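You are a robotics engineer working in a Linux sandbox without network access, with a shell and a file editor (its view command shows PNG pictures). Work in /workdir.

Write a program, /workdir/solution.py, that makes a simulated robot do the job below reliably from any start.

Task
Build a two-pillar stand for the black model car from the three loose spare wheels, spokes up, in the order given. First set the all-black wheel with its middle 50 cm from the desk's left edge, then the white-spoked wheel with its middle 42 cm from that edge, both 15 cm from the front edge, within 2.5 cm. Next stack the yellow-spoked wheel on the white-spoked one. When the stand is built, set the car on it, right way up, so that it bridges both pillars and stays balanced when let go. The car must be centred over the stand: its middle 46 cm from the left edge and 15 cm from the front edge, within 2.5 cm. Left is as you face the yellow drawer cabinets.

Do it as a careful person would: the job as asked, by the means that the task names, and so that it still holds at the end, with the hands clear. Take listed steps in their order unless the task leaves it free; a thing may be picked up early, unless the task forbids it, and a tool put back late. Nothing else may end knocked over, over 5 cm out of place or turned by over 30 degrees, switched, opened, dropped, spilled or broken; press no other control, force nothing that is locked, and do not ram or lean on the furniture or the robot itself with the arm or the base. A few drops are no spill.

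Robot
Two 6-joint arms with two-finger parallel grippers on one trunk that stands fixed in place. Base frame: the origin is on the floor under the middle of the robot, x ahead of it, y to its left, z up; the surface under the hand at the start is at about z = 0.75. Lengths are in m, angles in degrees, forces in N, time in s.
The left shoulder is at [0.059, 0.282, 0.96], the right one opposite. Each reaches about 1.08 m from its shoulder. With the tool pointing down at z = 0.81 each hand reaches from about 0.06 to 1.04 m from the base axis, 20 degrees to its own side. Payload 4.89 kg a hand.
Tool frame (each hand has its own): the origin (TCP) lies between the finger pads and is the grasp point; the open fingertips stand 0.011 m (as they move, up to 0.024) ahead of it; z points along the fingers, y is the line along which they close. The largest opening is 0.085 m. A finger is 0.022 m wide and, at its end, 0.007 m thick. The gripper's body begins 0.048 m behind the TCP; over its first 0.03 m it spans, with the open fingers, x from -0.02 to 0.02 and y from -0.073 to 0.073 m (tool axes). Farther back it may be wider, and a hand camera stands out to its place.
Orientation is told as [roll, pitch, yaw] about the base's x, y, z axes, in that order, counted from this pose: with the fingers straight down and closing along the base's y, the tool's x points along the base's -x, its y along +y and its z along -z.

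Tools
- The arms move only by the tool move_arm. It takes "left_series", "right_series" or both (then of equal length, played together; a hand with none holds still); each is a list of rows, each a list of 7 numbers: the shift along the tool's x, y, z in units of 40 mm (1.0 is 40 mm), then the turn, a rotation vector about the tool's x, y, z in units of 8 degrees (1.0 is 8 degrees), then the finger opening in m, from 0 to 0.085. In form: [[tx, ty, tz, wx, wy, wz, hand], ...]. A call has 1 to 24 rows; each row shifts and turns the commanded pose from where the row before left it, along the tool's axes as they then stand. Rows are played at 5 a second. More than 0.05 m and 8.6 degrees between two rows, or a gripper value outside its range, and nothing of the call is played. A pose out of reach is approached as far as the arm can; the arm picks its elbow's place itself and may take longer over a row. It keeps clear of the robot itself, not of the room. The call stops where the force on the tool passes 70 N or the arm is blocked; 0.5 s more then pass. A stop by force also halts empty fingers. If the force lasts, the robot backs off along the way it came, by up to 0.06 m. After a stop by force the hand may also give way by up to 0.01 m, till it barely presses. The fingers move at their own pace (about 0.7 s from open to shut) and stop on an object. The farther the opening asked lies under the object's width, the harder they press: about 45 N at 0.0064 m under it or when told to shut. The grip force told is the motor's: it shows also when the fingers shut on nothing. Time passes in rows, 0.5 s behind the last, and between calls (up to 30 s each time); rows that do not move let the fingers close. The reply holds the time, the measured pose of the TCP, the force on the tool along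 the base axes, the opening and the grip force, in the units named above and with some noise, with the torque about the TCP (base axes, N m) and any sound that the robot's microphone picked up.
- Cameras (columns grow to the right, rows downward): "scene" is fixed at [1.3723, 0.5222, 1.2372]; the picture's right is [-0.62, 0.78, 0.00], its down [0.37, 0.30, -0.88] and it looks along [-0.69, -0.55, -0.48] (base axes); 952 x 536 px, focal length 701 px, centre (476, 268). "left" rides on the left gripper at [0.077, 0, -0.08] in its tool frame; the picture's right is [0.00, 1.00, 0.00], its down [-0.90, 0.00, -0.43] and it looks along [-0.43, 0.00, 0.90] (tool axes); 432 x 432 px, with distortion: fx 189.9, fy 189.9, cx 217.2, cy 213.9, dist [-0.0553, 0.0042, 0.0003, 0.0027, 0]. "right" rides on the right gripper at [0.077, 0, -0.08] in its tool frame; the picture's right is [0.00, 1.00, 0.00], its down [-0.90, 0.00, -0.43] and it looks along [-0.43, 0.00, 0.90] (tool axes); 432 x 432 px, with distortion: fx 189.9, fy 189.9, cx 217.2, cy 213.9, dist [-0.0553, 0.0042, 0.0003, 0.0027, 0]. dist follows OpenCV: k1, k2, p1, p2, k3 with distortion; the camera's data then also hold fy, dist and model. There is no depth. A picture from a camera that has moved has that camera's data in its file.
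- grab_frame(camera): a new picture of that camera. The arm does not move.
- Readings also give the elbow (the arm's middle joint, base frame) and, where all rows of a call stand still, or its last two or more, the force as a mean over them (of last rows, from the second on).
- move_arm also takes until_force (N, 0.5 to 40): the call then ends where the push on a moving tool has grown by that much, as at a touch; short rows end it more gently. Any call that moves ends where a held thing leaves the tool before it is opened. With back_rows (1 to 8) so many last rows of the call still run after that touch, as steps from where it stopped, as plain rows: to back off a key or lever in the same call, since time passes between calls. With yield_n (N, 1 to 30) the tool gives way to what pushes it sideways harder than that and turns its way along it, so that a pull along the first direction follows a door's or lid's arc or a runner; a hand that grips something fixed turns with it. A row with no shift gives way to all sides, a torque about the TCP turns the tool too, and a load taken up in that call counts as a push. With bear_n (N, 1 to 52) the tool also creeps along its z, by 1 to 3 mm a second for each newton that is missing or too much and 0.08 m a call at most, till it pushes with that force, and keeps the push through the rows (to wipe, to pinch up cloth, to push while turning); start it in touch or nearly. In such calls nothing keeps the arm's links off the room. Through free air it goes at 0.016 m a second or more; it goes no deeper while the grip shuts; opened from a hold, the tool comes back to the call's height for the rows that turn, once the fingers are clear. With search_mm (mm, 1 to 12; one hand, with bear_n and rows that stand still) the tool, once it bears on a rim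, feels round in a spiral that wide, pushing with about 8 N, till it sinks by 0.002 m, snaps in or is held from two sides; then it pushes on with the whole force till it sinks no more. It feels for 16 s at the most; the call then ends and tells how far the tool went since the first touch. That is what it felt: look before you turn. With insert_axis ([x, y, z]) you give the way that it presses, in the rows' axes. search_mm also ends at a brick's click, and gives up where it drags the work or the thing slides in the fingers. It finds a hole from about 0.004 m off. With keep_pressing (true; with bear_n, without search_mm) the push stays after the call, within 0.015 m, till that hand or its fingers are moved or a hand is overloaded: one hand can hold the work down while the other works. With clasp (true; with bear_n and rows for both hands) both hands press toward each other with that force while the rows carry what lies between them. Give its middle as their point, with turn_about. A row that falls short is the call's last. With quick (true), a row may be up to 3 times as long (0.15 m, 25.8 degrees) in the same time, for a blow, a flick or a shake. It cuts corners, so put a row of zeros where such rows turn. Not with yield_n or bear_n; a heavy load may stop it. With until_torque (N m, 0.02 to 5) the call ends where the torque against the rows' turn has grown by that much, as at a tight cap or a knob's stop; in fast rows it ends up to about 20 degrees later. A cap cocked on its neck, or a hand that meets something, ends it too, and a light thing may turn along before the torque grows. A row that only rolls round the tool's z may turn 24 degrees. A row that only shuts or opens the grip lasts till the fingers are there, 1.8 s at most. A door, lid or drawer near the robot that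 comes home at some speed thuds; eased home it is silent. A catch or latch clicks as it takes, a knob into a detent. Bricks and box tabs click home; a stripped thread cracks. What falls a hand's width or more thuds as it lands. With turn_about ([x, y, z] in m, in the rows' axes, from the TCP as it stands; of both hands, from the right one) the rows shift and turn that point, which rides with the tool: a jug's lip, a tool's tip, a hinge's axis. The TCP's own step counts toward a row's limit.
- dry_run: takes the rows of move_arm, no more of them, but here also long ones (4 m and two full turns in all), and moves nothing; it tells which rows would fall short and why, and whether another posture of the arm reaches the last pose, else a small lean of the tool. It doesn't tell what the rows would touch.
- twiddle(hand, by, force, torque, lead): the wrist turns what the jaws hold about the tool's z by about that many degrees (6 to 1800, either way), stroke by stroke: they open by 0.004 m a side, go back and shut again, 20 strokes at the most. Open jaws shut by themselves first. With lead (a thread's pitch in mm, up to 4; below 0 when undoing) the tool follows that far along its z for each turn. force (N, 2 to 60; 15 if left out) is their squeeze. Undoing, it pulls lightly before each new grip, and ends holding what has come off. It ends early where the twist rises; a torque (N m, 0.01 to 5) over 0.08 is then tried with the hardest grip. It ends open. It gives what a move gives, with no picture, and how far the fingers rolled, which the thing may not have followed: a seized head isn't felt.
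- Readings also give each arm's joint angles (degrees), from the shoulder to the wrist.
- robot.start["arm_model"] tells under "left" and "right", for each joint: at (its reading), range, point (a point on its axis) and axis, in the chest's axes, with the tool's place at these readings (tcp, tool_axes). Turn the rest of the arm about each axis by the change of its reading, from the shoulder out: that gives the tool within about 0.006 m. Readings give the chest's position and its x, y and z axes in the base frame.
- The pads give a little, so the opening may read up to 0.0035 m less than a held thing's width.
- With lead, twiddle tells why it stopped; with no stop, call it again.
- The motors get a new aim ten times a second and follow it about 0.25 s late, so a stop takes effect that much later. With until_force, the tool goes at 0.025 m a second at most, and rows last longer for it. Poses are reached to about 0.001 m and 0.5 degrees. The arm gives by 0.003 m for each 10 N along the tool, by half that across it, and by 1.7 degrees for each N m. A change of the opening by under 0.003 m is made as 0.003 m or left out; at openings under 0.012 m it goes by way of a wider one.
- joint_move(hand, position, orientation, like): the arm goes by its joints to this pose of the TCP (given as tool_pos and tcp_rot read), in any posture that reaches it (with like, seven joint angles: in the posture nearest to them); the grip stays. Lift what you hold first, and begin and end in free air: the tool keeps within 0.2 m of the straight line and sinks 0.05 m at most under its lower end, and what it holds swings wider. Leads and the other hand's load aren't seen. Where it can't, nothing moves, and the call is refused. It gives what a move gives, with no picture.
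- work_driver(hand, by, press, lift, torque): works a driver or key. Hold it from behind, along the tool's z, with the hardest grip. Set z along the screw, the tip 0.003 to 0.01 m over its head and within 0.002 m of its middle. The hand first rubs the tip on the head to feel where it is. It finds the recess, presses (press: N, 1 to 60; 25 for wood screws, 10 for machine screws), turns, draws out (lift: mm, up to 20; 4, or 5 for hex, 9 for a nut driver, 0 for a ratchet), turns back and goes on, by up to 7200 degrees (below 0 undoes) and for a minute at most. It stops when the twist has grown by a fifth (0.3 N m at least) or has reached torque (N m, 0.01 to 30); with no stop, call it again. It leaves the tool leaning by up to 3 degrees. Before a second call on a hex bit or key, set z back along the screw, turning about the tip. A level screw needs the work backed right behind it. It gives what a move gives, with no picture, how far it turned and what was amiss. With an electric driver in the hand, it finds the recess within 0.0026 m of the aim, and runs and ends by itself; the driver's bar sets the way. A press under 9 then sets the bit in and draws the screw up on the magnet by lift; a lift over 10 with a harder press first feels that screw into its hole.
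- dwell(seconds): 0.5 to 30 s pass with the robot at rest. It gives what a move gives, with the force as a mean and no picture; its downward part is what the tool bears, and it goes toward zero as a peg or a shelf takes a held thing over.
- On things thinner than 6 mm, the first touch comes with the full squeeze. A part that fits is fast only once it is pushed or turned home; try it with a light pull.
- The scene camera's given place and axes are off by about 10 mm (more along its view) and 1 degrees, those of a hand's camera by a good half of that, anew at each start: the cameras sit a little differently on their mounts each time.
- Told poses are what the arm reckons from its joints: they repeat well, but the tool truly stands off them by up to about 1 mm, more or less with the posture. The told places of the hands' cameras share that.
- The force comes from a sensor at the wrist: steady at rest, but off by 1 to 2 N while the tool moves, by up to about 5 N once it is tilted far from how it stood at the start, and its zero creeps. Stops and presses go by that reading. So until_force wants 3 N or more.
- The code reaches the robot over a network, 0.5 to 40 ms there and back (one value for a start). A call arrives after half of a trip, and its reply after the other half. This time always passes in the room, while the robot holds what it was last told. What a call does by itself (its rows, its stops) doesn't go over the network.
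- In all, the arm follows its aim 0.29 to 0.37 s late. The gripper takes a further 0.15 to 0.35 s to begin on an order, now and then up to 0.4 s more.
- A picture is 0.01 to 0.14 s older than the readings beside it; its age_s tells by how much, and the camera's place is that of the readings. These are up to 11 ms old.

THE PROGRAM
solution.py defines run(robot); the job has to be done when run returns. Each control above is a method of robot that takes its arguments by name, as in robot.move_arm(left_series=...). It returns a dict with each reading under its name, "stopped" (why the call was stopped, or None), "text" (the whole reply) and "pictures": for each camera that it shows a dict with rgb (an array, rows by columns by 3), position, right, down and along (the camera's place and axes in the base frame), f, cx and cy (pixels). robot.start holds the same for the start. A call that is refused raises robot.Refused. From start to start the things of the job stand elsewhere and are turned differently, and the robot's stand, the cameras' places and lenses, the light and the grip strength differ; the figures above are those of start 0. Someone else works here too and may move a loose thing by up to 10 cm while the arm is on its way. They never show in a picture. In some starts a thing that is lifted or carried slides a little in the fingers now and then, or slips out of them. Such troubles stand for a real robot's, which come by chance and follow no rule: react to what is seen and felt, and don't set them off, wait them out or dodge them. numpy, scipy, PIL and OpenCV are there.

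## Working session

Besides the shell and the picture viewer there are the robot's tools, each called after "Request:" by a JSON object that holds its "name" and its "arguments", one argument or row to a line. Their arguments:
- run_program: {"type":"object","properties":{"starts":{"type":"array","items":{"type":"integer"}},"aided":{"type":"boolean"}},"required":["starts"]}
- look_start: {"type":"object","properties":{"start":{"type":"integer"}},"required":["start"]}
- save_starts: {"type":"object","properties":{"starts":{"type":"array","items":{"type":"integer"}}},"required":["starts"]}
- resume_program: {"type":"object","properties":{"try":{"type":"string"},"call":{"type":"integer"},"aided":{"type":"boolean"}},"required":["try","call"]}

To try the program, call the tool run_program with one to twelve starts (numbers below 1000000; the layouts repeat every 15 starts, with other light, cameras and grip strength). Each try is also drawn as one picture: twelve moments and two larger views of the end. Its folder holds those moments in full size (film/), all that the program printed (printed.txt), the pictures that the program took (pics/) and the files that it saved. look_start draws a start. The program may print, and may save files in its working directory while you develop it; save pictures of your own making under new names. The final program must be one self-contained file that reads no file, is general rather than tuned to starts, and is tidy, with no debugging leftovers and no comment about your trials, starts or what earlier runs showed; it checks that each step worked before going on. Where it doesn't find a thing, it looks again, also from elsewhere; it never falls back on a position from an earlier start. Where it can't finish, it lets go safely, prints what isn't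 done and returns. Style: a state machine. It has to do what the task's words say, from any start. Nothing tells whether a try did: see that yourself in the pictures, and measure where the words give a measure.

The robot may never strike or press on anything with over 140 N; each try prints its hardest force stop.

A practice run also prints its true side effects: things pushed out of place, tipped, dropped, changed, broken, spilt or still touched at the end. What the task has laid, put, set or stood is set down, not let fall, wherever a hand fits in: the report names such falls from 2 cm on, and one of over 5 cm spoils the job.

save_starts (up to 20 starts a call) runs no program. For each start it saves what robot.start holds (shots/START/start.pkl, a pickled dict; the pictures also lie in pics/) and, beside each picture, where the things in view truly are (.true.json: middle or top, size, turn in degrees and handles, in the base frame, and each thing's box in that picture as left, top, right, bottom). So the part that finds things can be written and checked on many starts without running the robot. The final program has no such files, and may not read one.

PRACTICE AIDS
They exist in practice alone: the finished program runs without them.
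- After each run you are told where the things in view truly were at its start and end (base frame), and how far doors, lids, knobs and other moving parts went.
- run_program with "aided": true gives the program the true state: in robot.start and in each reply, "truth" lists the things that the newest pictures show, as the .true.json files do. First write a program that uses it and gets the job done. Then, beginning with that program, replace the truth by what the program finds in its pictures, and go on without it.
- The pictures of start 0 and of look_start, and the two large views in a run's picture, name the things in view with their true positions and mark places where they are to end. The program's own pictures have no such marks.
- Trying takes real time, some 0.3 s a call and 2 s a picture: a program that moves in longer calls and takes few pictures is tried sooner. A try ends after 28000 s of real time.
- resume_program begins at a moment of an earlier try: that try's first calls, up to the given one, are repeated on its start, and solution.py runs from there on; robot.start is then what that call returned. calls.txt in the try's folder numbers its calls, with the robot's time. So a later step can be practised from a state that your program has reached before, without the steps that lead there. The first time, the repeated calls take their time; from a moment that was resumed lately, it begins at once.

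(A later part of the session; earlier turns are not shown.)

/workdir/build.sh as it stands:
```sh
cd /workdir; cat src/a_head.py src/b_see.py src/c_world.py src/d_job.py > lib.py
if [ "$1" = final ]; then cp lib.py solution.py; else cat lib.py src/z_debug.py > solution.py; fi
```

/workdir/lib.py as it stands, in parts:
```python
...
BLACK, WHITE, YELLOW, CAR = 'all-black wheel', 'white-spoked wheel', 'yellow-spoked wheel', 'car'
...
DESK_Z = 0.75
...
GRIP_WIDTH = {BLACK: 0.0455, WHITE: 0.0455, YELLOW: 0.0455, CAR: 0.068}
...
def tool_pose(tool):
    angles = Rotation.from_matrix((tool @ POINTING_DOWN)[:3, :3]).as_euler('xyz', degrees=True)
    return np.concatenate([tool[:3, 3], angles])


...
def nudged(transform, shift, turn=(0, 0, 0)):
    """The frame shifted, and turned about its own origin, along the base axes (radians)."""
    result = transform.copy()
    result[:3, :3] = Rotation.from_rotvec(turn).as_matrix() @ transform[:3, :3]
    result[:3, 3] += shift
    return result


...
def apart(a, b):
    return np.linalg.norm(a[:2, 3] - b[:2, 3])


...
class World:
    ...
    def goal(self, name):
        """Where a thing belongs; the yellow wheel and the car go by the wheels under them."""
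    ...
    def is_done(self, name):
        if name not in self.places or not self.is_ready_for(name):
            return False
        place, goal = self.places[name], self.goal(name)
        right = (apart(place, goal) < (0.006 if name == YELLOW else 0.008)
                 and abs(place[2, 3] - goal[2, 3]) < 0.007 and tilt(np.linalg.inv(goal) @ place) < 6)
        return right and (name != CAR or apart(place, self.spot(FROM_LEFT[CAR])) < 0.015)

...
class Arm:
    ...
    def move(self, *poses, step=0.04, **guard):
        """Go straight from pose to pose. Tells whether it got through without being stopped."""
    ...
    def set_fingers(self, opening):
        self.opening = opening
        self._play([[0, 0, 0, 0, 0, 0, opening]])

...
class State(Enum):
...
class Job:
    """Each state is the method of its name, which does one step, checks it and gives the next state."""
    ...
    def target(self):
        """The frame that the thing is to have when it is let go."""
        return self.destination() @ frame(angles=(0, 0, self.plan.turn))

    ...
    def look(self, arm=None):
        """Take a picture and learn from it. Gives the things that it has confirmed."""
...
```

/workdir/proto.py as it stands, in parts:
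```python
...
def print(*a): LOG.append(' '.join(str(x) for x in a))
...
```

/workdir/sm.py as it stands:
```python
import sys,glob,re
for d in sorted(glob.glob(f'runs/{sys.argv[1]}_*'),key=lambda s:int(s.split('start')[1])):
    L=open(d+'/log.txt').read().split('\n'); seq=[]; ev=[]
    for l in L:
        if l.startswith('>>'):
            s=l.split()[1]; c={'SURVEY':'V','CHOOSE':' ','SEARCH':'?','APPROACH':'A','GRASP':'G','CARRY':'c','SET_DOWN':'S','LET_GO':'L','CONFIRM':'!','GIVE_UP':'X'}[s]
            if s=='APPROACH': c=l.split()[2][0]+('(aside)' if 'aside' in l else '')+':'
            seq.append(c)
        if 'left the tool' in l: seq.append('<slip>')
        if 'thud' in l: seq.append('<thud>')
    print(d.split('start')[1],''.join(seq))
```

Request:
{"name": "run_program", "arguments": {
  "starts": [4,6,7,8,10]
}}

```text
start 4: the program ran to its end; ended at 179 s after 143 calls; force stops 0; side effects: none; picture: runs/007_start4/film.png
truly, at the start (base frame, m): black wheel middle [0.703, -0.05, 0.767], turned -90.0 degrees; desk front strip top [0.705, -0.3, 0.75], turned -90.0 degrees; white spoked wheel middle [0.799, -0.03, 0.76], turned -144.0 degrees; yellow spoked wheel middle [0.817, 0.232, 0.76], turned 76.0 degrees; model car chassis middle [0.719, -0.259, 0.782], turned 0.0 degrees; rear left car wheel middle [0.67, -0.178, 0.773], turned to 0.0 degrees (shut 0.0, open 360.0); front left car wheel middle [0.67, -0.326, 0.773], turned to 0.0 degrees (shut 0.0, open 360.0); rear right car wheel middle [0.768, -0.178, 0.773], turned to 0.0 degrees (shut 0.0, open 360.0); sealed label carton middle [0.713, 0.457, 0.765], turned -90.0 degrees; front right car wheel middle [0.768, -0.326, 0.773], turned to 0.0 degrees (shut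 0.0, open 360.0); steering trim knob middle [0.939, -0.338, 0.929], turned to -0.0 degrees (shut -120.0, open 120.0); steering rate knob middle [0.927, -0.357, 0.919], turned to -0.0 degrees (shut -120.0, open 120.0); brake knob middle [0.916, -0.376, 0.909], turned to -0.0 degrees (shut -120.0, open 120.0); bind plug middle [0.908, -0.164, 0.767], turned -78.0 degrees; receiver middle [0.891, -0.167, 0.757], turned -78.0 degrees; bind loop middle [0.926, -0.162, 0.783]
truly, at the end (base frame, m): black wheel middle [0.722, 0.15, 0.767], turned -91.0 degrees; desk front strip top [0.705, -0.3, 0.75], turned -90.0 degrees; white spoked wheel middle [0.719, 0.229, 0.76], turned -136.0 degrees; model car chassis middle [0.722, 0.181, 0.811], turned 2.0 degrees; sealed label carton middle [0.713, 0.457, 0.765], turned -90.0 degrees; rear right car wheel middle [0.767, 0.264, 0.808], turned to -0.7 degrees (shut 0.0, open 360.0); rear left car wheel middle [0.669, 0.26, 0.808], turned to -0.0 degrees (shut 0.0, open 360.0); front left car wheel middle [0.675, 0.113, 0.797], turned to 0.5 degrees (shut 0.0, open 360.0); front right car wheel middle [0.773, 0.117, 0.797], turned to -0.9 degrees (shut 0.0, open 360.0); bind plug middle [0.908, -0.164, 0.767], turned -78.0 degrees; bind loop middle [0.926, -0.162, 0.783]; receiver middle [0.891, -0.167, 0.757], turned -78.0 degrees; throttle lead middle [0.947, -0.155, 0.775]; steering servo middle [0.903, -0.206, 0.757], turned -68.0 degrees; servo lead middle [0.927, -0.184, 0.761]; blue jumper middle [0.97, -0.092, 0.766], turned -93.0 degrees
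truly, parts that move: rear left car wheel turns from 0 (shut) to 360 (open) degrees: 0 at the start, 0 to 0 on the way, -0 at the end; front left car wheel turns from 0 (shut) to 360 (open) degrees: 0 at the start, 0 to 0.5 on the way, 0.5 at the end; rear right car wheel turns from 0 (shut) to 360 (open) degrees: 0 at the start, -0.7 to 0 on the way, -0.7 at the end; front right car wheel turns from 0 (shut) to 360 (open) degrees: 0 at the start, -0.9 to 0 on the way, -0.9 at the end; steering trim knob turns from -120 (shut) to 120 (open) degrees: -0 at the start, -0 to -0 on the way, -0 at the end; steering rate knob turns from -120 (shut) to 120 (open) degrees: -0 at the start, -0 to -0 on the way, -0 at the end; brake knob turns from -120 (shut) to 120 (open) degrees: -0 at the start, -0 to -0 on the way, -0 at the end; charge current dial turns from -60 (shut) to 60 (open) degrees: -0 at the start, -0 to -0 on the way, -0 at the end
Done: the stand is built and the car rests on it.
agra1 aset1 wgra3 wset1 ygra1 yset1 cgra1 cset1

start 6: the program ran to its end; ended at 148 s after 114 calls; force stops 0; side effects: none; picture: runs/007_start6/film.png
truly, at the start (base frame, m): black wheel middle [0.791, -0.089, 0.767], turned -113.0 degrees; desk front strip top [0.705, -0.35, 0.75], turned -90.0 degrees; white spoked wheel middle [0.879, -0.07, 0.76], turned -90.0 degrees; yellow spoked wheel middle [0.891, 0.274, 0.76], turned 72.0 degrees; model car chassis middle [0.818, -0.257, 0.782], turned 0.0 degrees; rear left car wheel middle [0.769, -0.176, 0.773], turned to 0.0 degrees (shut 0.0, open 360.0); front left car wheel middle [0.769, -0.324, 0.773], turned to 0.0 degrees (shut 0.0, open 360.0); rear right car wheel middle [0.867, -0.176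, 0.773], turned to 0.0 degrees (shut 0.0, open 360.0); sealed label carton middle [0.779, 0.407, 0.765], turned -90.0 degrees; front right car wheel middle [0.867, -0.324, 0.773], turned to 0.0 degrees (shut 0.0, open 360.0)
truly, at the end (base frame, m): black wheel middle [0.72, 0.1, 0.767], turned -113.0 degrees; desk front strip top [0.705, -0.35, 0.75], turned -90.0 degrees; white spoked wheel middle [0.719, 0.178, 0.76], turned -90.0 degrees; yellow spoked wheel middle [0.719, 0.178, 0.78], turned 72.0 degrees; model car chassis middle [0.721, 0.129, 0.811], turned 0.0 degrees; sealed label carton middle [0.779, 0.407, 0.765], turned -90.0 degrees; rear left car wheel middle [0.672, 0.211, 0.808], turned to -0.4 degrees (shut 0.0, open 360.0); rear right car wheel middle [0.77, 0.211, 0.808], turned to -0.9 degrees (shut 0.0, open 360.0); front left car wheel middle [0.672, 0.063, 0.797], turned to 0.8 degrees (shut 0.0, open 360.0); front right car wheel middle [0.77, 0.063, 0.797], turned to 3.2 degrees (shut 0.0, open 360.0); bind plug middle [0.908, -0.214, 0.767], turned -78.0 degrees; bind loop middle [0.926, -0.212, 0.783]; receiver middle [0.891, -0.217, 0.757], turned -78.0 degrees; steering servo middle [0.903, -0.256, 0.757], turned -68.0 degrees; throttle lead middle [0.947, -0.205, 0.775]; servo lead middle [0.927, -0.234, 0.761]
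truly, parts that move: rear left car wheel turns from 0 (shut) to 360 (open) degrees: 0 at the start, -0.4 to 0 on the way, -0.4 at the end; front left car wheel turns from 0 (shut) to 360 (open) degrees: 0 at the start, 0 to 0.8 on the way, 0.8 at the end; rear right car wheel turns from 0 (shut) to 360 (open) degrees: 0 at the start, -0.9 to 0 on the way, -0.9 at the end; front right car wheel turns from 0 (shut) to 360 (open) degrees: 0 at the start, 0 to 3.2 on the way, 3.2 at the end; charge current dial turns from -60 (shut) to 60 (open) degrees: -0 at the start, -0 to -0 on the way, -0 at the end; charger start key slides from 0 (shut) to 2 (open) mm: -0 at the start, -0 to -0 on the way, -0 at the end; throttle trigger turns from 0 (shut) to 22 (open) degrees: 0 at the start, 0 to 0 on the way, 0 at the end; steering wheel turns from 0 (shut) to 35 (open) degrees: -0 at the start, -0 to -0 on the way, -0 at the end
Done: the stand is built and the car rests on it.
agra1 aset1 wgra1 wset1 ygra1 yset1 cgra1 cset1

start 7: the program ran to its end; ended at 182 s after 142 calls; force stops 0; side effects: none; picture: runs/007_start7/film.png
truly, at the start (base frame, m): black wheel middle [0.721, -0.103, 0.767], turned -2.0 degrees; desk front strip top [0.705, -0.35, 0.75], turned -90.0 degrees; white spoked wheel middle [0.836, -0.063, 0.76], turned -5.0 degrees; yellow spoked wheel middle [0.83, 0.251, 0.76], turned -87.0 degrees; model car chassis middle [0.752, -0.342, 0.782], turned 0.0 degrees; sealed label carton middle [0.75, 0.407, 0.765], turned -90.0 degrees; rear left car wheel middle [0.703, -0.261, 0.773], turned to 0.0 degrees (shut 0.0, open 360.0); front left car wheel middle [0.703, -0.409, 0.773], turned to 0.0 degrees (shut 0.0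, open 360.0); rear right car wheel middle [0.801, -0.261, 0.773], turned to 0.0 degrees (shut 0.0, open 360.0); steering trim knob middle [0.939, -0.388, 0.929], turned to -0.0 degrees (shut -120.0, open 120.0); steering rate knob middle [0.927, -0.407, 0.919], turned to -0.0 degrees (shut -120.0, open 120.0); brake knob middle [0.916, -0.426, 0.909], turned to -0.0 degrees (shut -120.0, open 120.0); throttle trim knob middle [0.956, -0.398, 0.929], turned to -0.0 degrees (shut -120.0, open 120.0); throttle rate knob middle [0.944, -0.417, 0.919], turned to -0.0 degrees (shut -120.0, open 120.0); green pack lead middle [0.885, 0.175, 0.753]; front right car wheel middle [0.801, -0.409, 0.773], turned to 0.0 degrees (shut 0.0, open 360.0)
truly, at the end (base frame, m): black wheel middle [0.72, 0.1, 0.767], turned 13.0 degrees; desk front strip top [0.705, -0.35, 0.75], turned -90.0 degrees; white spoked wheel middle [0.718, 0.182, 0.76], turned -5.0 degrees; yellow spoked wheel middle [0.719, 0.181, 0.78], turned -87.0 degrees; model car chassis middle [0.72, 0.133, 0.811], turned 1.0 degrees; sealed label carton middle [0.75, 0.407, 0.765], turned -90.0 degrees; rear right car wheel middle [0.768, 0.215, 0.807], turned to -1.0 degrees (shut 0.0, open 360.0); rear left car wheel middle [0.67, 0.214, 0.808], turned to -0.2 degrees (shut 0.0, open 360.0); front left car wheel middle [0.671, 0.066, 0.797], turned to 0.6 degrees (shut 0.0, open 360.0); front right car wheel middle [0.769, 0.068, 0.797], turned to 3.1 degrees (shut 0.0, open 360.0); bind plug middle [0.908, -0.214, 0.767], turned -78.0 degrees; bind loop middle [0.926, -0.212, 0.783]; receiver middle [0.891, -0.217, 0.757], turned -78.0 degrees; steering servo middle [0.903, -0.256, 0.757], turned -68.0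 degrees; throttle lead middle [0.947, -0.205, 0.775]; servo lead middle [0.927, -0.234, 0.761]
truly, parts that move: rear left car wheel turns from 0 (shut) to 360 (open) degrees: 0 at the start, -0.2 to 0 on the way, -0.2 at the end; front left car wheel turns from 0 (shut) to 360 (open) degrees: 0 at the start, -0.1 to 0.6 on the way, 0.6 at the end; rear right car wheel turns from 0 (shut) to 360 (open) degrees: 0 at the start, -1 to 0.1 on the way, -1 at the end; steering trim knob turns from -120 (shut) to 120 (open) degrees: -0 at the start, -0 to -0 on the way, -0 at the end; steering rate knob turns from -120 (shut) to 120 (open) degrees: -0 at the start, -0 to -0 on the way, -0 at the end; brake knob turns from -120 (shut) to 120 (open) degrees: -0 at the start, -0 to -0 on the way, -0 at the end; throttle trim knob turns from -120 (shut) to 120 (open) degrees: -0 at the start, -0 to -0 on the way, -0 at the end; throttle rate knob turns from -120 (shut) to 120 (open) degrees: -0 at the start, -0 to -0 on the way, -0 at the end
Done: the stand is built and the car rests on it.
agra3 aset1 wgra1 wset1 ygra1 yset1 cgra1 cset1

start 8: the program ran to its end; ended at 175 s after 131 calls; force stops 0; side effects: none; picture: runs/007_start8/film.png
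truly, at the start (base frame, m): black wheel middle [0.719, -0.05, 0.767], turned -90.0 degrees; desk front strip top [0.705, -0.3, 0.75], turned -90.0 degrees; white spoked wheel middle [0.829, -0.02, 0.76], turned -90.0 degrees; yellow spoked wheel middle [0.848, 0.329, 0.76], turned -169.0 degrees; model car chassis middle [0.767, -0.342, 0.782], turned 0.0 degrees; rear left car wheel middle [0.718, -0.261, 0.773], turned to 0.0 degrees (shut 0.0, open 360.0); rear right car wheel middle [0.816, -0.261, 0.773], turned to 0.0 degrees (shut 0.0, open 360.0); front left car wheel middle [0.718, -0.409, 0.773], turned to 0.0 degrees (shut 0.0, open 360.0); sealed label carton middle [0.729, 0.457, 0.765], turned -90.0 degrees; steering trim knob middle [0.939, -0.338, 0.929], turned to -0.0 degrees (shut -120.0, open 120.0); steering rate knob middle [0.927, -0.357, 0.919], turned to -0.0 degrees (shut -120.0, open 120.0); bind plug middle [0.908, -0.164, 0.767], turned -78.0 degrees; receiver middle [0.891, -0.167, 0.757], turned -78.0 degrees; throttle trim knob middle [0.956, -0.348, 0.929], turned to -0.0 degrees (shut -120.0, open 120.0); green pack plug middle [0.888, 0.28, 0.753], turned 4.0 degrees; front right car wheel middle [0.816, -0.409, 0.773], turned to 0.0 degrees (shut 0.0, open 360.0)
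truly, at the end (base frame, m): black wheel middle [0.721, 0.149, 0.767], turned -84.0 degrees; desk front strip top [0.705, -0.3, 0.75], turned -90.0 degrees; white spoked wheel middle [0.718, 0.23, 0.76], turned -95.0 degrees; yellow spoked wheel middle [0.718, 0.23, 0.78], turned -169.0 degrees; model car chassis middle [0.721, 0.181, 0.811], turned 3.0 degrees; sealed label carton middle [0.729, 0.457, 0.765], turned -90.0 degrees; rear right car wheel middle [0.766, 0.265, 0.808], turned to -0.3 degrees (shut 0.0, open 360.0); rear left car wheel middle [0.668, 0.26, 0.808], turned to -0.6 degrees (shut 0.0, open 360.0); front left car wheel middle [0.676, 0.112, 0.797], turned to -0.1 degrees (shut 0.0, open 360.0); front right car wheel middle [0.774, 0.117, 0.797], turned to -0.1 degrees (shut 0.0, open 360.0); bind plug middle [0.908, -0.164, 0.767], turned -78.0 degrees; bind loop middle [0.926, -0.162, 0.783]; receiver middle [0.891, -0.167, 0.757], turned -78.0 degrees; steering servo middle [0.903, -0.206, 0.757], turned -68.0 degrees; throttle lead middle [0.947, -0.155, 0.775]; servo lead middle [0.927, -0.184, 0.761]
truly, parts that move: rear left car wheel turns from 0 (shut) to 360 (open) degrees: 0 at the start, -0.6 to 0 on the way, -0.6 at the end; rear right car wheel turns from 0 (shut) to 360 (open) degrees: 0 at the start, -0.3 to 0 on the way, -0.3 at the end; front left car wheel turns from 0 (shut) to 360 (open) degrees: 0 at the start, -0.2 to 0 on the way, -0.1 at the end; steering trim knob turns from -120 (shut) to 120 (open) degrees: -0 at the start, -0 to -0 on the way, -0 at the end; steering rate knob turns from -120 (shut) to 120 (open) degrees: -0 at the start, -0 to -0 on the way, -0 at the end; throttle trim knob turns from -120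 (shut) to 120 (open) degrees: -0 at the start, -0 to -0 on the way, -0 at the end; front right car wheel turns from 0 (shut) to 360 (open) degrees: 0 at the start, -0.1 to 0 on the way, -0.1 at the end; charger start key slides from 0 (shut) to 2 (open) mm: -0 at the start, -0 to -0 on the way, -0 at the end
Done: the stand is built and the car rests on it.
agra1 aset1 wgra2 wset1 ygra1 yset1 cgra1 cset1

start 10: the program ran to its end; ended at 152 s after 116 calls; force stops 0; side effects: none; picture: runs/007_start10/film.png
truly, at the start (base frame, m): black wheel middle [0.787, -0.138, 0.767], turned 14.0 degrees; desk front strip top [0.705, -0.4, 0.75], turned -90.0 degrees; white spoked wheel middle [0.874, -0.12, 0.76], turned -90.0 degrees; yellow spoked wheel middle [0.893, 0.276, 0.76], turned -126.0 degrees; model car chassis middle [0.801, -0.293, 0.782], turned 0.0 degrees; sealed label carton middle [0.774, 0.357, 0.765], turned -90.0 degrees; rear left car wheel middle [0.752, -0.212, 0.773], turned to 0.0 degrees (shut 0.0, open 360.0); front left car wheel middle [0.752, -0.36, 0.773], turned to 0.0 degrees (shut 0.0, open 360.0)
truly, at the end (base frame, m): desk front strip top [0.705, -0.4, 0.75], turned -90.0 degrees; white spoked wheel middle [0.719, 0.132, 0.76], turned -93.0 degrees; yellow spoked wheel middle [0.719, 0.132, 0.78], turned -127.0 degrees; model car chassis middle [0.719, 0.083, 0.811], turned 0.0 degrees; sealed label carton middle [0.774, 0.357, 0.765], turned -90.0 degrees; rear left car wheel middle [0.67, 0.164, 0.808], turned to -0.7 degrees (shut 0.0, open 360.0); rear right car wheel middle [0.768, 0.164, 0.808], turned to 0.8 degrees (shut 0.0, open 360.0); front right car wheel middle [0.767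, 0.016, 0.797], turned to 3.0 degrees (shut 0.0, open 360.0); front left car wheel middle [0.669, 0.017, 0.797], turned to -0.7 degrees (shut 0.0, open 360.0); bind loop middle [0.926, -0.262, 0.783]; receiver middle [0.891, -0.267, 0.757], turned -78.0 degrees; steering servo middle [0.903, -0.306, 0.757], turned -68.0 degrees; throttle lead middle [0.947, -0.255, 0.775]; servo lead middle [0.927, -0.284, 0.761]; switch box middle [0.958, -0.269, 0.754], turned -74.0 degrees; speed controller middle [0.975, -0.204, 0.756], turned -93.0 degrees
truly, parts that move: rear left car wheel turns from 0 (shut) to 360 (open) degrees: 0 at the start, -0.7 to 0 on the way, -0.7 at the end; front left car wheel turns from 0 (shut) to 360 (open) degrees: 0 at the start, -0.7 to 0 on the way, -0.7 at the end; charge current dial turns from -60 (shut) to 60 (open) degrees: -0 at the start, -0 to -0 on the way, -0 at the end; charger start key slides from 0 (shut) to 2 (open) mm: -0 at the start, -0 to -0 on the way, -0 at the end; load test key slides from 0 (shut) to 2 (open) mm: -0 at the start, -0 to -0 on the way, -0 at the end; rear right car wheel turns from 0 (shut) to 360 (open) degrees: 0 at the start, 0 to 0.8 on the way, 0.8 at the end; front right car wheel turns from 0 (shut) to 360 (open) degrees: 0 at the start, 0 to 3 on the way, 3 at the end; throttle trigger turns from 0 (shut) to 22 (open) degrees: 0 at the start, 0 to 0 on the way, 0 at the end
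Done: the stand is built and the car rests on it.
agra1 aset1 wgra1 wset1 ygra1 yset1 cgra1 cset1
```

```bash
cd /workdir && python sm.py 007
```

```text
4 V a:GccSL w:Gcc<slip>L w:Gcc<slip>L w:GcSL y:GccSL c:GccccSL !
6 V a:GccSL w:GcccSL y:GccSL c:GccccSL !
7 V a:GL a:GccL a:GcSL w:GcccSL y:GccSL c:GcccccSL !
8 V a:GccSL w:Gc<slip>L w:GcccSL y:GccSL c:GcccccSL !
10 V a:GccSL w:GcccSL y:GcccSL c:GccccSL !
```

```bash
cd /workdir && python - <<'E'
import pickle
D=pickle.load(open('data.pkl','rb')); T={}
for d in D:
    if d['tag']=='survey' and 'black wheel' in d['truth'] and 'yellow spoked wheel' in d['truth']:
        T[int(d['run'][5:])]=d['truth']['black wheel']['centre'][:2]+d['truth']['yellow spoked wheel']['centre'][:2]
open('src/layouts.txt','w').write('_LAYOUTS = '+repr(T)+'\n')
E
cat > src/y_fault.py <<'E'


# ================================================================ STAGED FAULTS (practice only)
_carry0, _choose0 = Job.carry, Job.choose
def _fault(job):
    if not hasattr(job, 'fault'):
        p = job.world.places; key = np.r_[p[BLACK][:2, 3], p[YELLOW][:2, 3]]
        job.fault = _FAULTS.get(min(_LAYOUTS, key=lambda k: np.abs(key - _LAYOUTS[k]).max()), ('none',)); print('FAULT', job.fault)
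    return job.fault
def _carry(self):
    f = _fault(self)
    if f[0] == 'drop' and f[1] == self.name:
        _, name, over, dx, dy, lift = f; self.fault = ('none',)
        ref = self.world.goal(over); t = self.target(); t[:3, 3] = [ref[0, 3] + dx, ref[1, 3] + dy, DESK_Z + lift]
        end = tool_pose(t @ self.grip); up = self.arm.pose; up[2] = end[2]
        self.arm.move(up, end, step=0.02); self.look()
        self.arm.set_fingers(GRIP_WIDTH[name] + 0.005); self.arm.set_fingers(GRIP_WIDTH[name] - 0.012)
        return State.LET_GO
    return _carry0(self)
def _choose(self):
    f = _fault(self); w = self.world
    if f[0] == 'move' and all(w.is_done(n) for n in f[5]):
        _, name, over, dx, dy, _, secret = f; self.fault = ('none',)
        old = dict(w.places); self.name = name
        while name in w.places and apart(w.places[name], nudged(w.goal(over), (dx, dy, 0))) > 0.01:
            self.aside = nudged(w.goal(over), (dx, dy, 0)); s = State.APPROACH
            while s is not State.CHOOSE: s = getattr(self, s.name.lower())()
        if secret: w.places = old
    return _choose0(self)
Job.carry, Job.choose = _carry, _choose
E
cat > fault.sh <<'E'
cd /workdir; sh build.sh; (cat lib.py src/layouts.txt; echo "_FAULTS = $1"; cat src/y_fault.py src/z_debug.py) > solution.py; python -c "import solution"
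E
sh fault.sh "{0:('drop',CAR,CAR,0.01,-0.09,0.046),1:('drop',CAR,CAR,0.012,-0.03,0.046),2:('drop',YELLOW,WHITE,0.02,0.02,0.034),5:('drop',WHITE,BLACK,0.022,0.0,0.046),6:('move',WHITE,BLACK,0.01,0.0,[],False),7:('move',BLACK,BLACK,0.03,-0.04,WHEELS,True),9:('move',WHITE,WHITE,-0.03,0.04,[BLACK,WHITE],True)}"
```

```text
(no output)
```

Request:
{"name": "run_program", "arguments": {
  "starts": [120,121,122,125,126,127,129],
  "aided": true
}}

```text
start 120: the program ran to its end; ended at 216 s after 157 calls; force stops 0; side effects: none; picture: runs/008_start120/film.png
truly, at the start (base frame, m): black wheel middle [0.818, -0.066, 0.767], turned 174.0 degrees; desk front strip top [0.755, -0.3, 0.75], turned -90.0 degrees; white spoked wheel middle [0.917, -0.02, 0.76], turned -90.0 degrees; yellow spoked wheel middle [0.917, 0.36, 0.76], turned -90.0 degrees; model car chassis middle [0.855, -0.339, 0.782], turned 0.0 degrees; rear left car wheel middle [0.806, -0.258, 0.773], turned to 0.0 degrees (shut 0.0, open 360.0); sealed label carton middle [0.817, 0.457, 0.765], turned -90.0 degrees
truly, at the end (base frame, m): black wheel middle [0.77, 0.147, 0.767], turned 176.0 degrees; desk front strip top [0.755, -0.3, 0.75], turned -90.0 degrees; white spoked wheel middle [0.77, 0.229, 0.76], turned -90.0 degrees; model car chassis middle [0.771, 0.179, 0.811], turned 0.0 degrees; sealed label carton middle [0.817, 0.457, 0.765], turned -90.0 degrees; rear right car wheel middle [0.819, 0.261, 0.808], turned to 5.7 degrees (shut 0.0, open 360.0); rear left car wheel middle [0.721, 0.261, 0.807], turned to 1.3 degrees (shut 0.0, open 360.0); front left car wheel middle [0.722, 0.113, 0.797], turned to 7.5 degrees (shut 0.0, open 360.0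); front right car wheel middle [0.82, 0.114, 0.797], turned to 15.7 degrees (shut 0.0, open 360.0); bind plug middle [0.958, -0.164, 0.767], turned -78.0 degrees; bind loop middle [0.976, -0.162, 0.783]; receiver middle [0.941, -0.167, 0.757], turned -78.0 degrees; steering servo middle [0.953, -0.206, 0.757], turned -68.0 degrees; throttle lead middle [0.997, -0.155, 0.775]; servo lead middle [0.977, -0.184, 0.761]; blue jumper middle [1.02, -0.092, 0.766], turned -93.0 degrees
truly, parts that move: rear left car wheel turns from 0 (shut) to 360 (open) degrees: 0 at the start, -0.8 to 2.4 on the way, 1.3 at the end; charge current dial turns from -60 (shut) to 60 (open) degrees: -0 at the start, -0 to -0 on the way, -0 at the end; charger start key slides from 0 (shut) to 2 (open) mm: -0 at the start, -0 to -0 on the way, -0 at the end; load test key slides from 0 (shut) to 2 (open) mm: -0 at the start, -0 to -0 on the way, -0 at the end; rear right car wheel turns from 0 (shut) to 360 (open) degrees: 0 at the start, -0.8 to 5.7 on the way, 5.7 at the end; front left car wheel turns from 0 (shut) to 360 (open) degrees: 0 at the start, -0.9 to 7.5 on the way, 7.5 at the end; steering trim knob turns from -120 (shut) to 120 (open) degrees: -0 at the start, -0 to -0 on the way, -0 at the end; steering rate knob turns from -120 (shut) to 120 (open) degrees: -0 at the start, -0 to -0 on the way, -0 at the end
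FAULT ('drop', 'car', 'car', 0.01, -0.09, 0.046)
Done: the stand is built and the car rests on it.
agra1 aset1 wgra1 wset1 ygra2 yset1 cgra3 cset1

start 121: the program ran to its end; ended at 207 s after 152 calls; force stops 0; side effects: none; picture: runs/008_start121/film.png
truly, at the start (base frame, m): black wheel middle [0.749, -0.082, 0.767], turned -126.0 degrees; desk front strip top [0.705, -0.35, 0.75], turned -90.0 degrees; white spoked wheel middle [0.878, -0.07, 0.76], turned -90.0 degrees; yellow spoked wheel middle [0.872, 0.303, 0.76], turned 38.0 degrees; model car chassis middle [0.781, -0.304, 0.782], turned 0.0 degrees; rear left car wheel middle [0.732, -0.223, 0.773], turned to 0.0 degrees (shut 0.0, open 360.0); front left car wheel middle [0.732, -0.371, 0.773], turned to 0.0 degrees (shut 0.0, open 360.0); rear right car wheel middle [0.83, -0.223, 0.773], turned to 0.0 degrees (shut 0.0, open 360.0); front right car wheel middle [0.83, -0.371, 0.773], turned to 0.0 degrees (shut 0.0, open 360.0); steering rate knob middle [0.927, -0.407, 0.919], turned to -0.0 degrees (shut -120.0, open 120.0); brake knob middle [0.916, -0.426, 0.909], turned to -0.0 degrees (shut -120.0, open 120.0); throttle rate knob middle [0.944, -0.417, 0.919], turned to -0.0 degrees (shut -120.0, open 120.0); transmitter middle [0.955, -0.381, 0.846], turned -121.0 degrees; throttle trigger middle [0.969, -0.357, 0.871], turned to 0.0 degrees (shut 0.0, open 22.0); steering servo middle [0.903, -0.256, 0.757], turned -68.0 degrees; bind plug middle [0.908, -0.214, 0.767], turned -78.0 degrees
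truly, at the end (base frame, m): black wheel middle [0.719, 0.098, 0.767], turned -133.0 degrees; desk front strip top [0.705, -0.35, 0.75], turned -90.0 degrees; white spoked wheel middle [0.718, 0.18, 0.76], turned -90.0 degrees; yellow spoked wheel middle [0.719, 0.181, 0.78], turned 38.0 degrees; model car chassis middle [0.719, 0.13, 0.811], turned 0.0 degrees; sealed label carton middle [0.778, 0.407, 0.765], turned -90.0 degrees; rear right car wheel middle [0.767, 0.212, 0.807], turned to -1.6 degrees (shut 0.0, open 360.0); rear left car wheel middle [0.669, 0.212, 0.808], turned to -6.2 degrees (shut 0.0, open 360.0); front left car wheel middle [0.67, 0.064, 0.797], turned to 2.9 degrees (shut 0.0, open 360.0); front right car wheel middle [0.768, 0.065, 0.797], turned to 9.8 degrees (shut 0.0, open 360.0); bind plug middle [0.908, -0.214, 0.767], turned -78.0 degrees; bind loop middle [0.926, -0.212, 0.783]; receiver middle [0.891, -0.217, 0.757], turned -78.0 degrees; steering servo middle [0.903, -0.256, 0.757], turned -68.0 degrees; throttle lead middle [0.947, -0.205, 0.775]; servo lead middle [0.927, -0.234, 0.761]
truly, parts that move: rear left car wheel turns from 0 (shut) to 360 (open) degrees: 0 at the start, -6.2 to 0 on the way, -6.2 at the end; front left car wheel turns from 0 (shut) to 360 (open) degrees: 0 at the start, 0 to 2.9 on the way, 2.9 at the end; rear right car wheel turns from 0 (shut) to 360 (open) degrees: 0 at the start, -2 to 0.7 on the way, -1.6 at the end; front right car wheel turns from 0 (shut) to 360 (open) degrees: 0 at the start, -0.1 to 9.9 on the way, 9.8 at the end; steering rate knob turns from -120 (shut) to 120 (open) degrees: -0 at the start, -0 to -0 on the way, -0 at the end; brake knob turns from -120 (shut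) to 120 (open) degrees: -0 at the start, -0 to -0 on the way, -0 at the end; throttle rate knob turns from -120 (shut) to 120 (open) degrees: -0 at the start, -0 to -0 on the way, -0 at the end; throttle trigger turns from 0 (shut) to 22 (open) degrees: 0 at the start, 0 to 0 on the way, 0 at the end
FAULT ('drop', 'car', 'car', 0.012, -0.03, 0.046)
Done: the stand is built and the car rests on it.
agra1 aset1 wgra1 wset1 ygra1 yset1 cgra3 cset2

start 122: the program ran to its end; ended at 216 s after 179 calls; force stops 0; side effects: none; picture: runs/008_start122/film.png
truly, at the start (base frame, m): black wheel middle [0.644, -0.034, 0.767], turned 85.0 degrees; desk front strip top [0.655, -0.3, 0.75], turned -90.0 degrees; white spoked wheel middle [0.773, -0.017, 0.76], turned 150.0 degrees; yellow spoked wheel middle [0.752, 0.163, 0.76], turned -99.0 degrees; model car chassis middle [0.691, -0.298, 0.782], turned 0.0 degrees; steering trim knob middle [0.889, -0.338, 0.929], turned to -0.0 degrees (shut -120.0, open 120.0); steering rate knob middle [0.877, -0.357, 0.919], turned to -0.0 degrees (shut -120.0, open 120.0); brake knob middle [0.866, -0.376, 0.909], turned to -0.0 degrees (shut -120.0, open 120.0); rear left car wheel middle [0.642, -0.217, 0.773], turned to 0.0 degrees (shut 0.0, open 360.0); throttle trim knob middle [0.906, -0.348, 0.929], turned to -0.0 degrees (shut -120.0, open 120.0); sealed label carton middle [0.66, 0.457, 0.765], turned -90.0 degrees; rear right car wheel middle [0.74, -0.217, 0.773], turned to 0.0 degrees (shut 0.0, open 360.0); throttle rate knob middle [0.894, -0.367, 0.919], turned to -0.0 degrees (shut -120.0, open 120.0); throttle trigger middle [0.919, -0.307, 0.871], turned to 0.0 degrees (shut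 0.0, open 22.0); front left car wheel middle [0.642, -0.365, 0.773], turned to 0.0 degrees (shut 0.0, open 360.0); transmitter middle [0.905, -0.331, 0.846], turned -121.0 degrees
truly, at the end (base frame, m): black wheel middle [0.669, 0.151, 0.767], turned 85.0 degrees; desk front strip top [0.655, -0.3, 0.75], turned -90.0 degrees; white spoked wheel middle [0.67, 0.229, 0.76], turned 155.0 degrees; model car chassis middle [0.668, 0.182, 0.811], turned -1.0 degrees; sealed label carton middle [0.66, 0.457, 0.765], turned -90.0 degrees; rear left car wheel middle [0.62, 0.264, 0.808], turned to -1.1 degrees (shut 0.0, open 360.0); rear right car wheel middle [0.718, 0.263, 0.808], turned to -3.0 degrees (shut 0.0, open 360.0); front right car wheel middle [0.716, 0.115, 0.797], turned to 1.0 degrees (shut 0.0, open 360.0); front left car wheel middle [0.618, 0.117, 0.797], turned to 0.5 degrees (shut 0.0, open 360.0); bind plug middle [0.858, -0.164, 0.767], turned -78.0 degrees; bind loop middle [0.876, -0.162, 0.783]; servo plug middle [0.859, -0.171, 0.767], turned -78.0 degrees; receiver middle [0.841, -0.167, 0.757], turned -78.0 degrees; servo spline middle [0.837, -0.209, 0.757], turned to -0.0 degrees (shut -60.0, open 60.0); throttle lead middle [0.897, -0.155, 0.775]; steering servo middle [0.853, -0.206, 0.757], turned -68.0 degrees
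truly, parts that move: steering trim knob turns from -120 (shut) to 120 (open) degrees: -0 at the start, -0 to -0 on the way, -0 at the end; steering rate knob turns from -120 (shut) to 120 (open) degrees: -0 at the start, -0 to -0 on the way, -0 at the end; brake knob turns from -120 (shut) to 120 (open) degrees: -0 at the start, -0 to -0 on the way, -0 at the end; rear left car wheel turns from 0 (shut) to 360 (open) degrees: 0 at the start, -1.1 to 0 on the way, -1.1 at the end; throttle trim knob turns from -120 (shut) to 120 (open) degrees: -0 at the start, -0 to -0 on the way, -0 at the end; rear right car wheel turns from 0 (shut) to 360 (open) degrees: 0 at the start, -3 to 0.3 on the way, -3 at the end; throttle rate knob turns from -120 (shut) to 120 (open) degrees: -0 at the start, -0 to -0 on the way, -0 at the end; throttle trigger turns from 0 (shut) to 22 (open) degrees: 0 at the start, 0 to 0 on the way, 0 at the end
FAULT ('drop', 'yellow-spoked wheel', 'white-spoked wheel', 0.02, 0.02, 0.034)
Done: the stand is built and the car rests on it.
agra2 aset1 wgra1 wset1 ygra3 ysea1 yset2 cgra1 cset1

start 125: the program ran to its end; ended at 198 s after 161 calls; force stops 0; side effects: none; picture: runs/008_start125/film.png
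truly, at the start (base frame, m): black wheel middle [0.746, -0.1, 0.767], turned -90.0 degrees; desk front strip top [0.705, -0.35, 0.75], turned -90.0 degrees; white spoked wheel middle [0.833, -0.08, 0.76], turned -139.0 degrees; yellow spoked wheel middle [0.811, 0.204, 0.76], turned 101.0 degrees; model car chassis middle [0.776, -0.307, 0.782], turned 0.0 degrees; front left car wheel middle [0.727, -0.374, 0.773], turned to 0.0 degrees (shut 0.0, open 360.0); rear left car wheel middle [0.727, -0.226, 0.773], turned to 0.0 degrees (shut 0.0, open 360.0); front right car wheel middle [0.825, -0.374, 0.773], turned to 0.0 degrees (shut 0.0, open 360.0); brake knob middle [0.916, -0.426, 0.909], turned to -0.0 degrees (shut -120.0, open 120.0); steering rate knob middle [0.927, -0.407, 0.919], turned to -0.0 degrees (shut -120.0, open 120.0); steering trim knob middle [0.939, -0.388, 0.929], turned to -0.0 degrees (shut -120.0, open 120.0); rear right car wheel middle [0.825, -0.226, 0.773], turned to 0.0 degrees (shut 0.0, open 360.0); throttle rate knob middle [0.944, -0.417, 0.919], turned to -0.0 degrees (shut -120.0, open 120.0); throttle trim knob middle [0.956, -0.398, 0.929], turned to -0.0 degrees (shut -120.0, open 120.0); transmitter middle [0.955, -0.381, 0.846], turned -121.0 degrees; sealed label carton middle [0.756, 0.407, 0.765], turned -90.0 degrees
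truly, at the end (base frame, m): black wheel middle [0.72, 0.099, 0.767], turned -90.0 degrees; desk front strip top [0.705, -0.35, 0.75], turned -90.0 degrees; white spoked wheel middle [0.719, 0.18, 0.76], turned -160.0 degrees; model car chassis middle [0.721, 0.131, 0.811], turned 1.0 degrees; sealed label carton middle [0.756, 0.407, 0.765], turned -90.0 degrees; rear right car wheel middle [0.769, 0.213, 0.807], turned to -0.5 degrees (shut 0.0, open 360.0); rear left car wheel middle [0.671, 0.211, 0.808], turned to -0.1 degrees (shut 0.0, open 360.0); front left car wheel middle [0.673, 0.064, 0.797], turned to 0.2 degrees (shut 0.0, open 360.0); front right car wheel middle [0.771, 0.065, 0.797], turned to 0.6 degrees (shut 0.0, open 360.0); bind plug middle [0.908, -0.214, 0.767], turned -78.0 degrees; bind loop middle [0.926, -0.212, 0.783]; servo plug middle [0.909, -0.221, 0.767], turned -78.0 degrees; receiver middle [0.891, -0.217, 0.757], turned -78.0 degrees; steering servo middle [0.903, -0.256, 0.757], turned -68.0 degrees; throttle lead middle [0.947, -0.205, 0.775]; servo lead middle [0.927, -0.234, 0.761]
truly, parts that move: front left car wheel turns from 0 (shut) to 360 (open) degrees: 0 at the start, 0 to 0.2 on the way, 0.2 at the end; rear left car wheel turns from 0 (shut) to 360 (open) degrees: 0 at the start, -0.1 to 0 on the way, -0.1 at the end; front right car wheel turns from 0 (shut) to 360 (open) degrees: 0 at the start, -0.1 to 0.6 on the way, 0.6 at the end; brake knob turns from -120 (shut) to 120 (open) degrees: -0 at the start, -0 to -0 on the way, -0 at the end; steering rate knob turns from -120 (shut) to 120 (open) degrees: -0 at the start, -0 to -0 on the way, -0 at the end; steering trim knob turns from -120 (shut) to 120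 (open) degrees: -0 at the start, -0 to -0 on the way, -0 at the end; rear right car wheel turns from 0 (shut) to 360 (open) degrees: 0 at the start, -0.5 to 0 on the way, -0.5 at the end; throttle rate knob turns from -120 (shut) to 120 (open) degrees: -0 at the start, -0 to -0 on the way, -0 at the end
FAULT ('drop', 'white-spoked wheel', 'all-black wheel', 0.022, 0.0, 0.046)
Done: the stand is built and the car rests on it.
agra1 aset1 wgra4 wset2 ygra1 yset1 cgra1 cset1

start 126: the program ran to its end; ended at 211 s after 168 calls; force stops 0; side effects: none; picture: runs/008_start126/film.png
truly, at the start (base frame, m): black wheel middle [0.791, -0.089, 0.767], turned -113.0 degrees; desk front strip top [0.705, -0.35, 0.75], turned -90.0 degrees; white spoked wheel middle [0.879, -0.07, 0.76], turned -90.0 degrees; yellow spoked wheel middle [0.891, 0.274, 0.76], turned 72.0 degrees; model car chassis middle [0.818, -0.257, 0.782], turned 0.0 degrees; front left car wheel middle [0.769, -0.324, 0.773], turned to 0.0 degrees (shut 0.0, open 360.0); rear left car wheel middle [0.769, -0.176, 0.773], turned to 0.0 degrees (shut 0.0, open 360.0); steering trim knob middle [0.939, -0.388, 0.929], turned to -0.0 degrees (shut -120.0, open 120.0); steering rate knob middle [0.927, -0.407, 0.919], turned to -0.0 degrees (shut -120.0, open 120.0); brake knob middle [0.916, -0.426, 0.909], turned to -0.0 degrees (shut -120.0, open 120.0); front right car wheel middle [0.867, -0.324, 0.773], turned to 0.0 degrees (shut 0.0, open 360.0); throttle trim knob middle [0.956, -0.398, 0.929], turned to -0.0 degrees (shut -120.0, open 120.0); throttle rate knob middle [0.944, -0.417, 0.919], turned to -0.0 degrees (shut -120.0, open 120.0); rear right car wheel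 middle [0.867, -0.176, 0.773], turned to 0.0 degrees (shut 0.0, open 360.0); throttle trigger middle [0.969, -0.357, 0.871], turned to 0.0 degrees (shut 0.0, open 22.0); transmitter middle [0.955, -0.381, 0.846], turned -121.0 degrees
truly, at the end (base frame, m): desk front strip top [0.705, -0.35, 0.75], turned -90.0 degrees; white spoked wheel middle [0.719, 0.181, 0.76], turned -91.0 degrees; yellow spoked wheel middle [0.719, 0.181, 0.78], turned 72.0 degrees; model car chassis middle [0.723, 0.133, 0.811], turned 2.0 degrees; sealed label carton middle [0.779, 0.407, 0.765], turned -90.0 degrees; rear right car wheel middle [0.768, 0.216, 0.808], turned to 0.4 degrees (shut 0.0, open 360.0); rear left car wheel middle [0.67, 0.212, 0.808], turned to -0.5 degrees (shut 0.0, open 360.0); front left car wheel middle [0.676, 0.065, 0.797], turned to 0.3 degrees (shut 0.0, open 360.0); front right car wheel middle [0.774, 0.069, 0.797], turned to 0.5 degrees (shut 0.0, open 360.0); bind plug middle [0.908, -0.214, 0.767], turned -78.0 degrees; bind loop middle [0.926, -0.212, 0.783]; receiver middle [0.891, -0.217, 0.757], turned -78.0 degrees; throttle lead middle [0.947, -0.205, 0.775]; steering servo middle [0.903, -0.256, 0.757], turned -68.0 degrees; servo lead middle [0.927, -0.234, 0.761]; switch box middle [0.958, -0.219, 0.754], turned -74.0 degrees
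truly, parts that move: front left car wheel turns from 0 (shut) to 360 (open) degrees: 0 at the start, 0 to 0.3 on the way, 0.3 at the end; rear left car wheel turns from 0 (shut) to 360 (open) degrees: 0 at the start, -0.5 to 0 on the way, -0.5 at the end; steering trim knob turns from -120 (shut) to 120 (open) degrees: -0 at the start, -0 to -0 on the way, -0 at the end; steering rate knob turns from -120 (shut) to 120 (open) degrees: -0 at the start, -0 to -0 on the way, -0 at the end; brake knob turns from -120 (shut) to 120 (open) degrees: -0 at the start, -0 to -0 on the way, -0 at the end; front right car wheel turns from 0 (shut) to 360 (open) degrees: 0 at the start, -0.1 to 0.5 on the way, 0.5 at the end; throttle trim knob turns from -120 (shut) to 120 (open) degrees: -0 at the start, -0 to -0 on the way, -0 at the end; throttle rate knob turns from -120 (shut) to 120 (open) degrees: -0 at the start, -0 to -0 on the way, -0 at the end
FAULT ('move', 'white-spoked wheel', 'all-black wheel', 0.01, 0.0, [], False)
Done: the stand is built and the car rests on it.
wgra2 wset2 agra2 aset1 ygra1 yset1 cgra1 cset1

start 127: the program ran to its end; ended at 297 s after 233 calls; force stops 0; side effects: none; picture: runs/008_start127/film.png
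truly, at the start (base frame, m): black wheel middle [0.721, -0.103, 0.767], turned -2.0 degrees; desk front strip top [0.705, -0.35, 0.75], turned -90.0 degrees; white spoked wheel middle [0.836, -0.063, 0.76], turned -5.0 degrees; yellow spoked wheel middle [0.83, 0.251, 0.76], turned -87.0 degrees; model car chassis middle [0.752, -0.342, 0.782], turned 0.0 degrees; rear left car wheel middle [0.703, -0.261, 0.773], turned to 0.0 degrees (shut 0.0, open 360.0); front left car wheel middle [0.703, -0.409, 0.773], turned to 0.0 degrees (shut 0.0, open 360.0); rear right car wheel middle [0.801, -0.261, 0.773], turned to 0.0 degrees (shut 0.0, open 360.0); front right car wheel middle [0.801, -0.409, 0.773], turned to 0.0 degrees (shut 0.0, open 360.0); brake knob middle [0.916, -0.426, 0.909], turned to -0.0 degrees (shut -120.0, open 120.0); steering rate knob middle [0.927, -0.407, 0.919], turned to -0.0 degrees (shut -120.0, open 120.0); steering trim knob middle [0.939, -0.388, 0.929], turned to -0.0 degrees (shut -120.0, open 120.0); throttle rate knob middle [0.944, -0.417, 0.919], turned to -0.0 degrees (shut -120.0, open 120.0); throttle trim knob middle [0.956, -0.398, 0.929], turned to -0.0 degrees (shut -120.0, open 120.0); transmitter middle [0.955, -0.381, 0.846], turned -121.0 degrees; throttle trigger middle [0.969, -0.357, 0.871], turned to 0.0 degrees (shut 0.0, open 22.0)
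truly, at the end (base frame, m): black wheel middle [0.719, 0.101, 0.767], turned -9.0 degrees; desk front strip top [0.705, -0.35, 0.75], turned -90.0 degrees; white spoked wheel middle [0.72, 0.183, 0.76], turned -4.0 degrees; model car chassis middle [0.719, 0.134, 0.811], turned 1.0 degrees; sealed label carton middle [0.75, 0.407, 0.765], turned -90.0 degrees; rear right car wheel middle [0.766, 0.217, 0.808], turned to 39.6 degrees (shut 0.0, open 360.0); rear left car wheel middle [0.668, 0.214, 0.808], turned to -7.7 degrees (shut 0.0, open 360.0); front left car wheel middle [0.672, 0.067, 0.797], turned to 9.9 degrees (shut 0.0, open 360.0); front right car wheel middle [0.77, 0.069, 0.797], turned to 13.5 degrees (shut 0.0, open 360.0); bind plug middle [0.908, -0.214, 0.767], turned -78.0 degrees; bind loop middle [0.926, -0.212, 0.783]; servo plug middle [0.909, -0.221, 0.767], turned -78.0 degrees; receiver middle [0.891, -0.217, 0.757], turned -78.0 degrees; throttle lead middle [0.947, -0.205, 0.775]; steering servo middle [0.903, -0.256, 0.757], turned -68.0 degrees; servo lead middle [0.927, -0.234, 0.761]
truly, parts that move: rear left car wheel turns from 0 (shut) to 360 (open) degrees: 0 at the start, -7.7 to 0 on the way, -7.7 at the end; front left car wheel turns from 0 (shut) to 360 (open) degrees: 0 at the start, -0.8 to 9.9 on the way, 9.9 at the end; rear right car wheel turns from 0 (shut) to 360 (open) degrees: 0 at the start, -2.4 to 42 on the way, 39.6 at the end; front right car wheel turns from 0 (shut) to 360 (open) degrees: 0 at the start, 0 to 13.5 on the way, 13.5 at the end; brake knob turns from -120 (shut) to 120 (open) degrees: -0 at the start, -0 to -0 on the way, -0 at the end; steering rate knob turns from -120 (shut) to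 120 (open) degrees: -0 at the start, -0 to -0 on the way, -0 at the end; steering trim knob turns from -120 (shut) to 120 (open) degrees: -0 at the start, -0 to -0 on the way, -0 at the end; throttle rate knob turns from -120 (shut) to 120 (open) degrees: -0 at the start, -0 to -0 on the way, -0 at the end
FAULT ('move', 'all-black wheel', 'all-black wheel', 0.03, -0.04, ('all-black wheel', 'white-spoked wheel', 'yellow-spoked wheel'), True)
Done: the stand is built and the car rests on it.
agra2 aset2 wgra1 wset1 ygra1 yset1 cgra4 cset4

start 129: the program ran to its end; ended at 235 s after 186 calls; force stops 0; side effects: none; picture: runs/008_start129/film.png
truly, at the start (base frame, m): black wheel middle [0.727, -0.061, 0.767], turned -82.0 degrees; desk front strip top [0.655, -0.3, 0.75], turned -90.0 degrees; white spoked wheel middle [0.825, -0.02, 0.76], turned -90.0 degrees; yellow spoked wheel middle [0.842, 0.363, 0.76], turned -104.0 degrees; model car chassis middle [0.774, -0.308, 0.782], turned 0.0 degrees; sealed label carton middle [0.725, 0.457, 0.765], turned -90.0 degrees; green pack lead middle [0.834, 0.225, 0.753]; green pack plug middle [0.838, 0.28, 0.753], turned 4.0 degrees; rear left car wheel middle [0.725, -0.227, 0.773], turned to 0.0 degrees (shut 0.0, open 360.0); green label pack middle [0.835, 0.13, 0.758], turned -90.0 degrees; gold pack lead middle [0.889, 0.225, 0.753]; gold pack plug middle [0.893, 0.28, 0.753], turned 4.0 degrees; front left car wheel middle [0.725, -0.375, 0.773], turned to 0.0 degrees (shut 0.0, open 360.0); gold label pack middle [0.89, 0.13, 0.758], turned -90.0 degrees; rear right car wheel middle [0.823, -0.227, 0.773], turned to 0.0 degrees (shut 0.0, open 360.0); bind plug middle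 [0.858, -0.163, 0.767], turned -78.0 degrees
truly, at the end (base frame, m): desk front strip top [0.655, -0.3, 0.75], turned -90.0 degrees; white spoked wheel middle [0.67, 0.231, 0.76], turned -87.0 degrees; yellow spoked wheel middle [0.67, 0.231, 0.78], turned -104.0 degrees; model car chassis middle [0.67, 0.184, 0.812], turned 0.0 degrees; sealed label carton middle [0.725, 0.457, 0.765], turned -90.0 degrees; rear right car wheel middle [0.719, 0.266, 0.808], turned to -0.6 degrees (shut 0.0, open 360.0); rear left car wheel middle [0.621, 0.265, 0.808], turned to -1.2 degrees (shut 0.0, open 360.0); front left car wheel middle [0.621, 0.118, 0.797], turned to -0.0 degrees (shut 0.0, open 360.0); front right car wheel middle [0.719, 0.118, 0.797], turned to 0.7 degrees (shut 0.0, open 360.0); bind plug middle [0.858, -0.163, 0.767], turned -78.0 degrees; bind loop middle [0.876, -0.162, 0.783]; receiver middle [0.841, -0.167, 0.757], turned -78.0 degrees; steering servo middle [0.853, -0.205, 0.757], turned -68.0 degrees; throttle lead middle [0.897, -0.155, 0.775]; servo lead middle [0.877, -0.184, 0.761]; switch box middle [0.908, -0.169, 0.754], turned -74.0 degrees
truly, parts that move: rear left car wheel turns from 0 (shut) to 360 (open) degrees: 0 at the start, -1.2 to 0 on the way, -1.2 at the end; front left car wheel turns from 0 (shut) to 360 (open) degrees: 0 at the start, 0 to 0 on the way, -0 at the end; rear right car wheel turns from 0 (shut) to 360 (open) degrees: 0 at the start, -0.6 to 0 on the way, -0.6 at the end; charge current dial turns from -60 (shut) to 60 (open) degrees: -0 at the start, -0 to -0 on the way, -0 at the end; charger start key slides from 0 (shut) to 2 (open) mm: -0 at the start, -0 to -0 on the way, -0 at the end; load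 test key slides from 0 (shut) to 2 (open) mm: -0 at the start, -0 to -0 on the way, -0 at the end; throttle trigger turns from 0 (shut) to 22 (open) degrees: 0 at the start, 0 to 0 on the way, 0 at the end; steering wheel turns from 0 (shut) to 35 (open) degrees: -0 at the start, -0 to -0 on the way, -0 at the end
FAULT ('move', 'white-spoked wheel', 'white-spoked wheel', -0.03, 0.04, ['all-black wheel', 'white-spoked wheel'], True)
Done: the stand is built and the car rests on it.
agra1 aset1 wgra3 wset2 ygra2 yset2 cgra1 cset1
```

```bash
cd /workdir && python sm.py 008
```

```text
120 V a:GcccSL w:GcccSL y: y:GL y:GccSL c:GcL c(aside):Gcc<slip>L c:GccSL !
121 V a:GccSL w:GcccSL y:GccSL c:GcL c(aside):GcccSL c:GccSL !
122 V a:GL a:GcccSL w:GcccSL y:GcL ? y(aside): y(aside):GcSL y:GccSL c:GcccccSL !
125 V a:GccSL w:GL w:GcL w(aside):GccSL w:GcccSL y:GccSL c:GccccSL !
126 V w(aside):GcccSLw(aside):GccSL a:GL a:GcccSL w:GcccSL y:GccSL c:GccccSL !
127 V a:GccSL w:GcccSL y:GccSL a(aside):GcSLc:GcccccSL c(aside):GcccSL c:GcccSL a:GcSL c:GcccSL !
129 V a:GcccSL w:GL w:GccccSL w(aside):GcSLy:GccSL w:GcSL y:GccSL c:GcccccSL !
```

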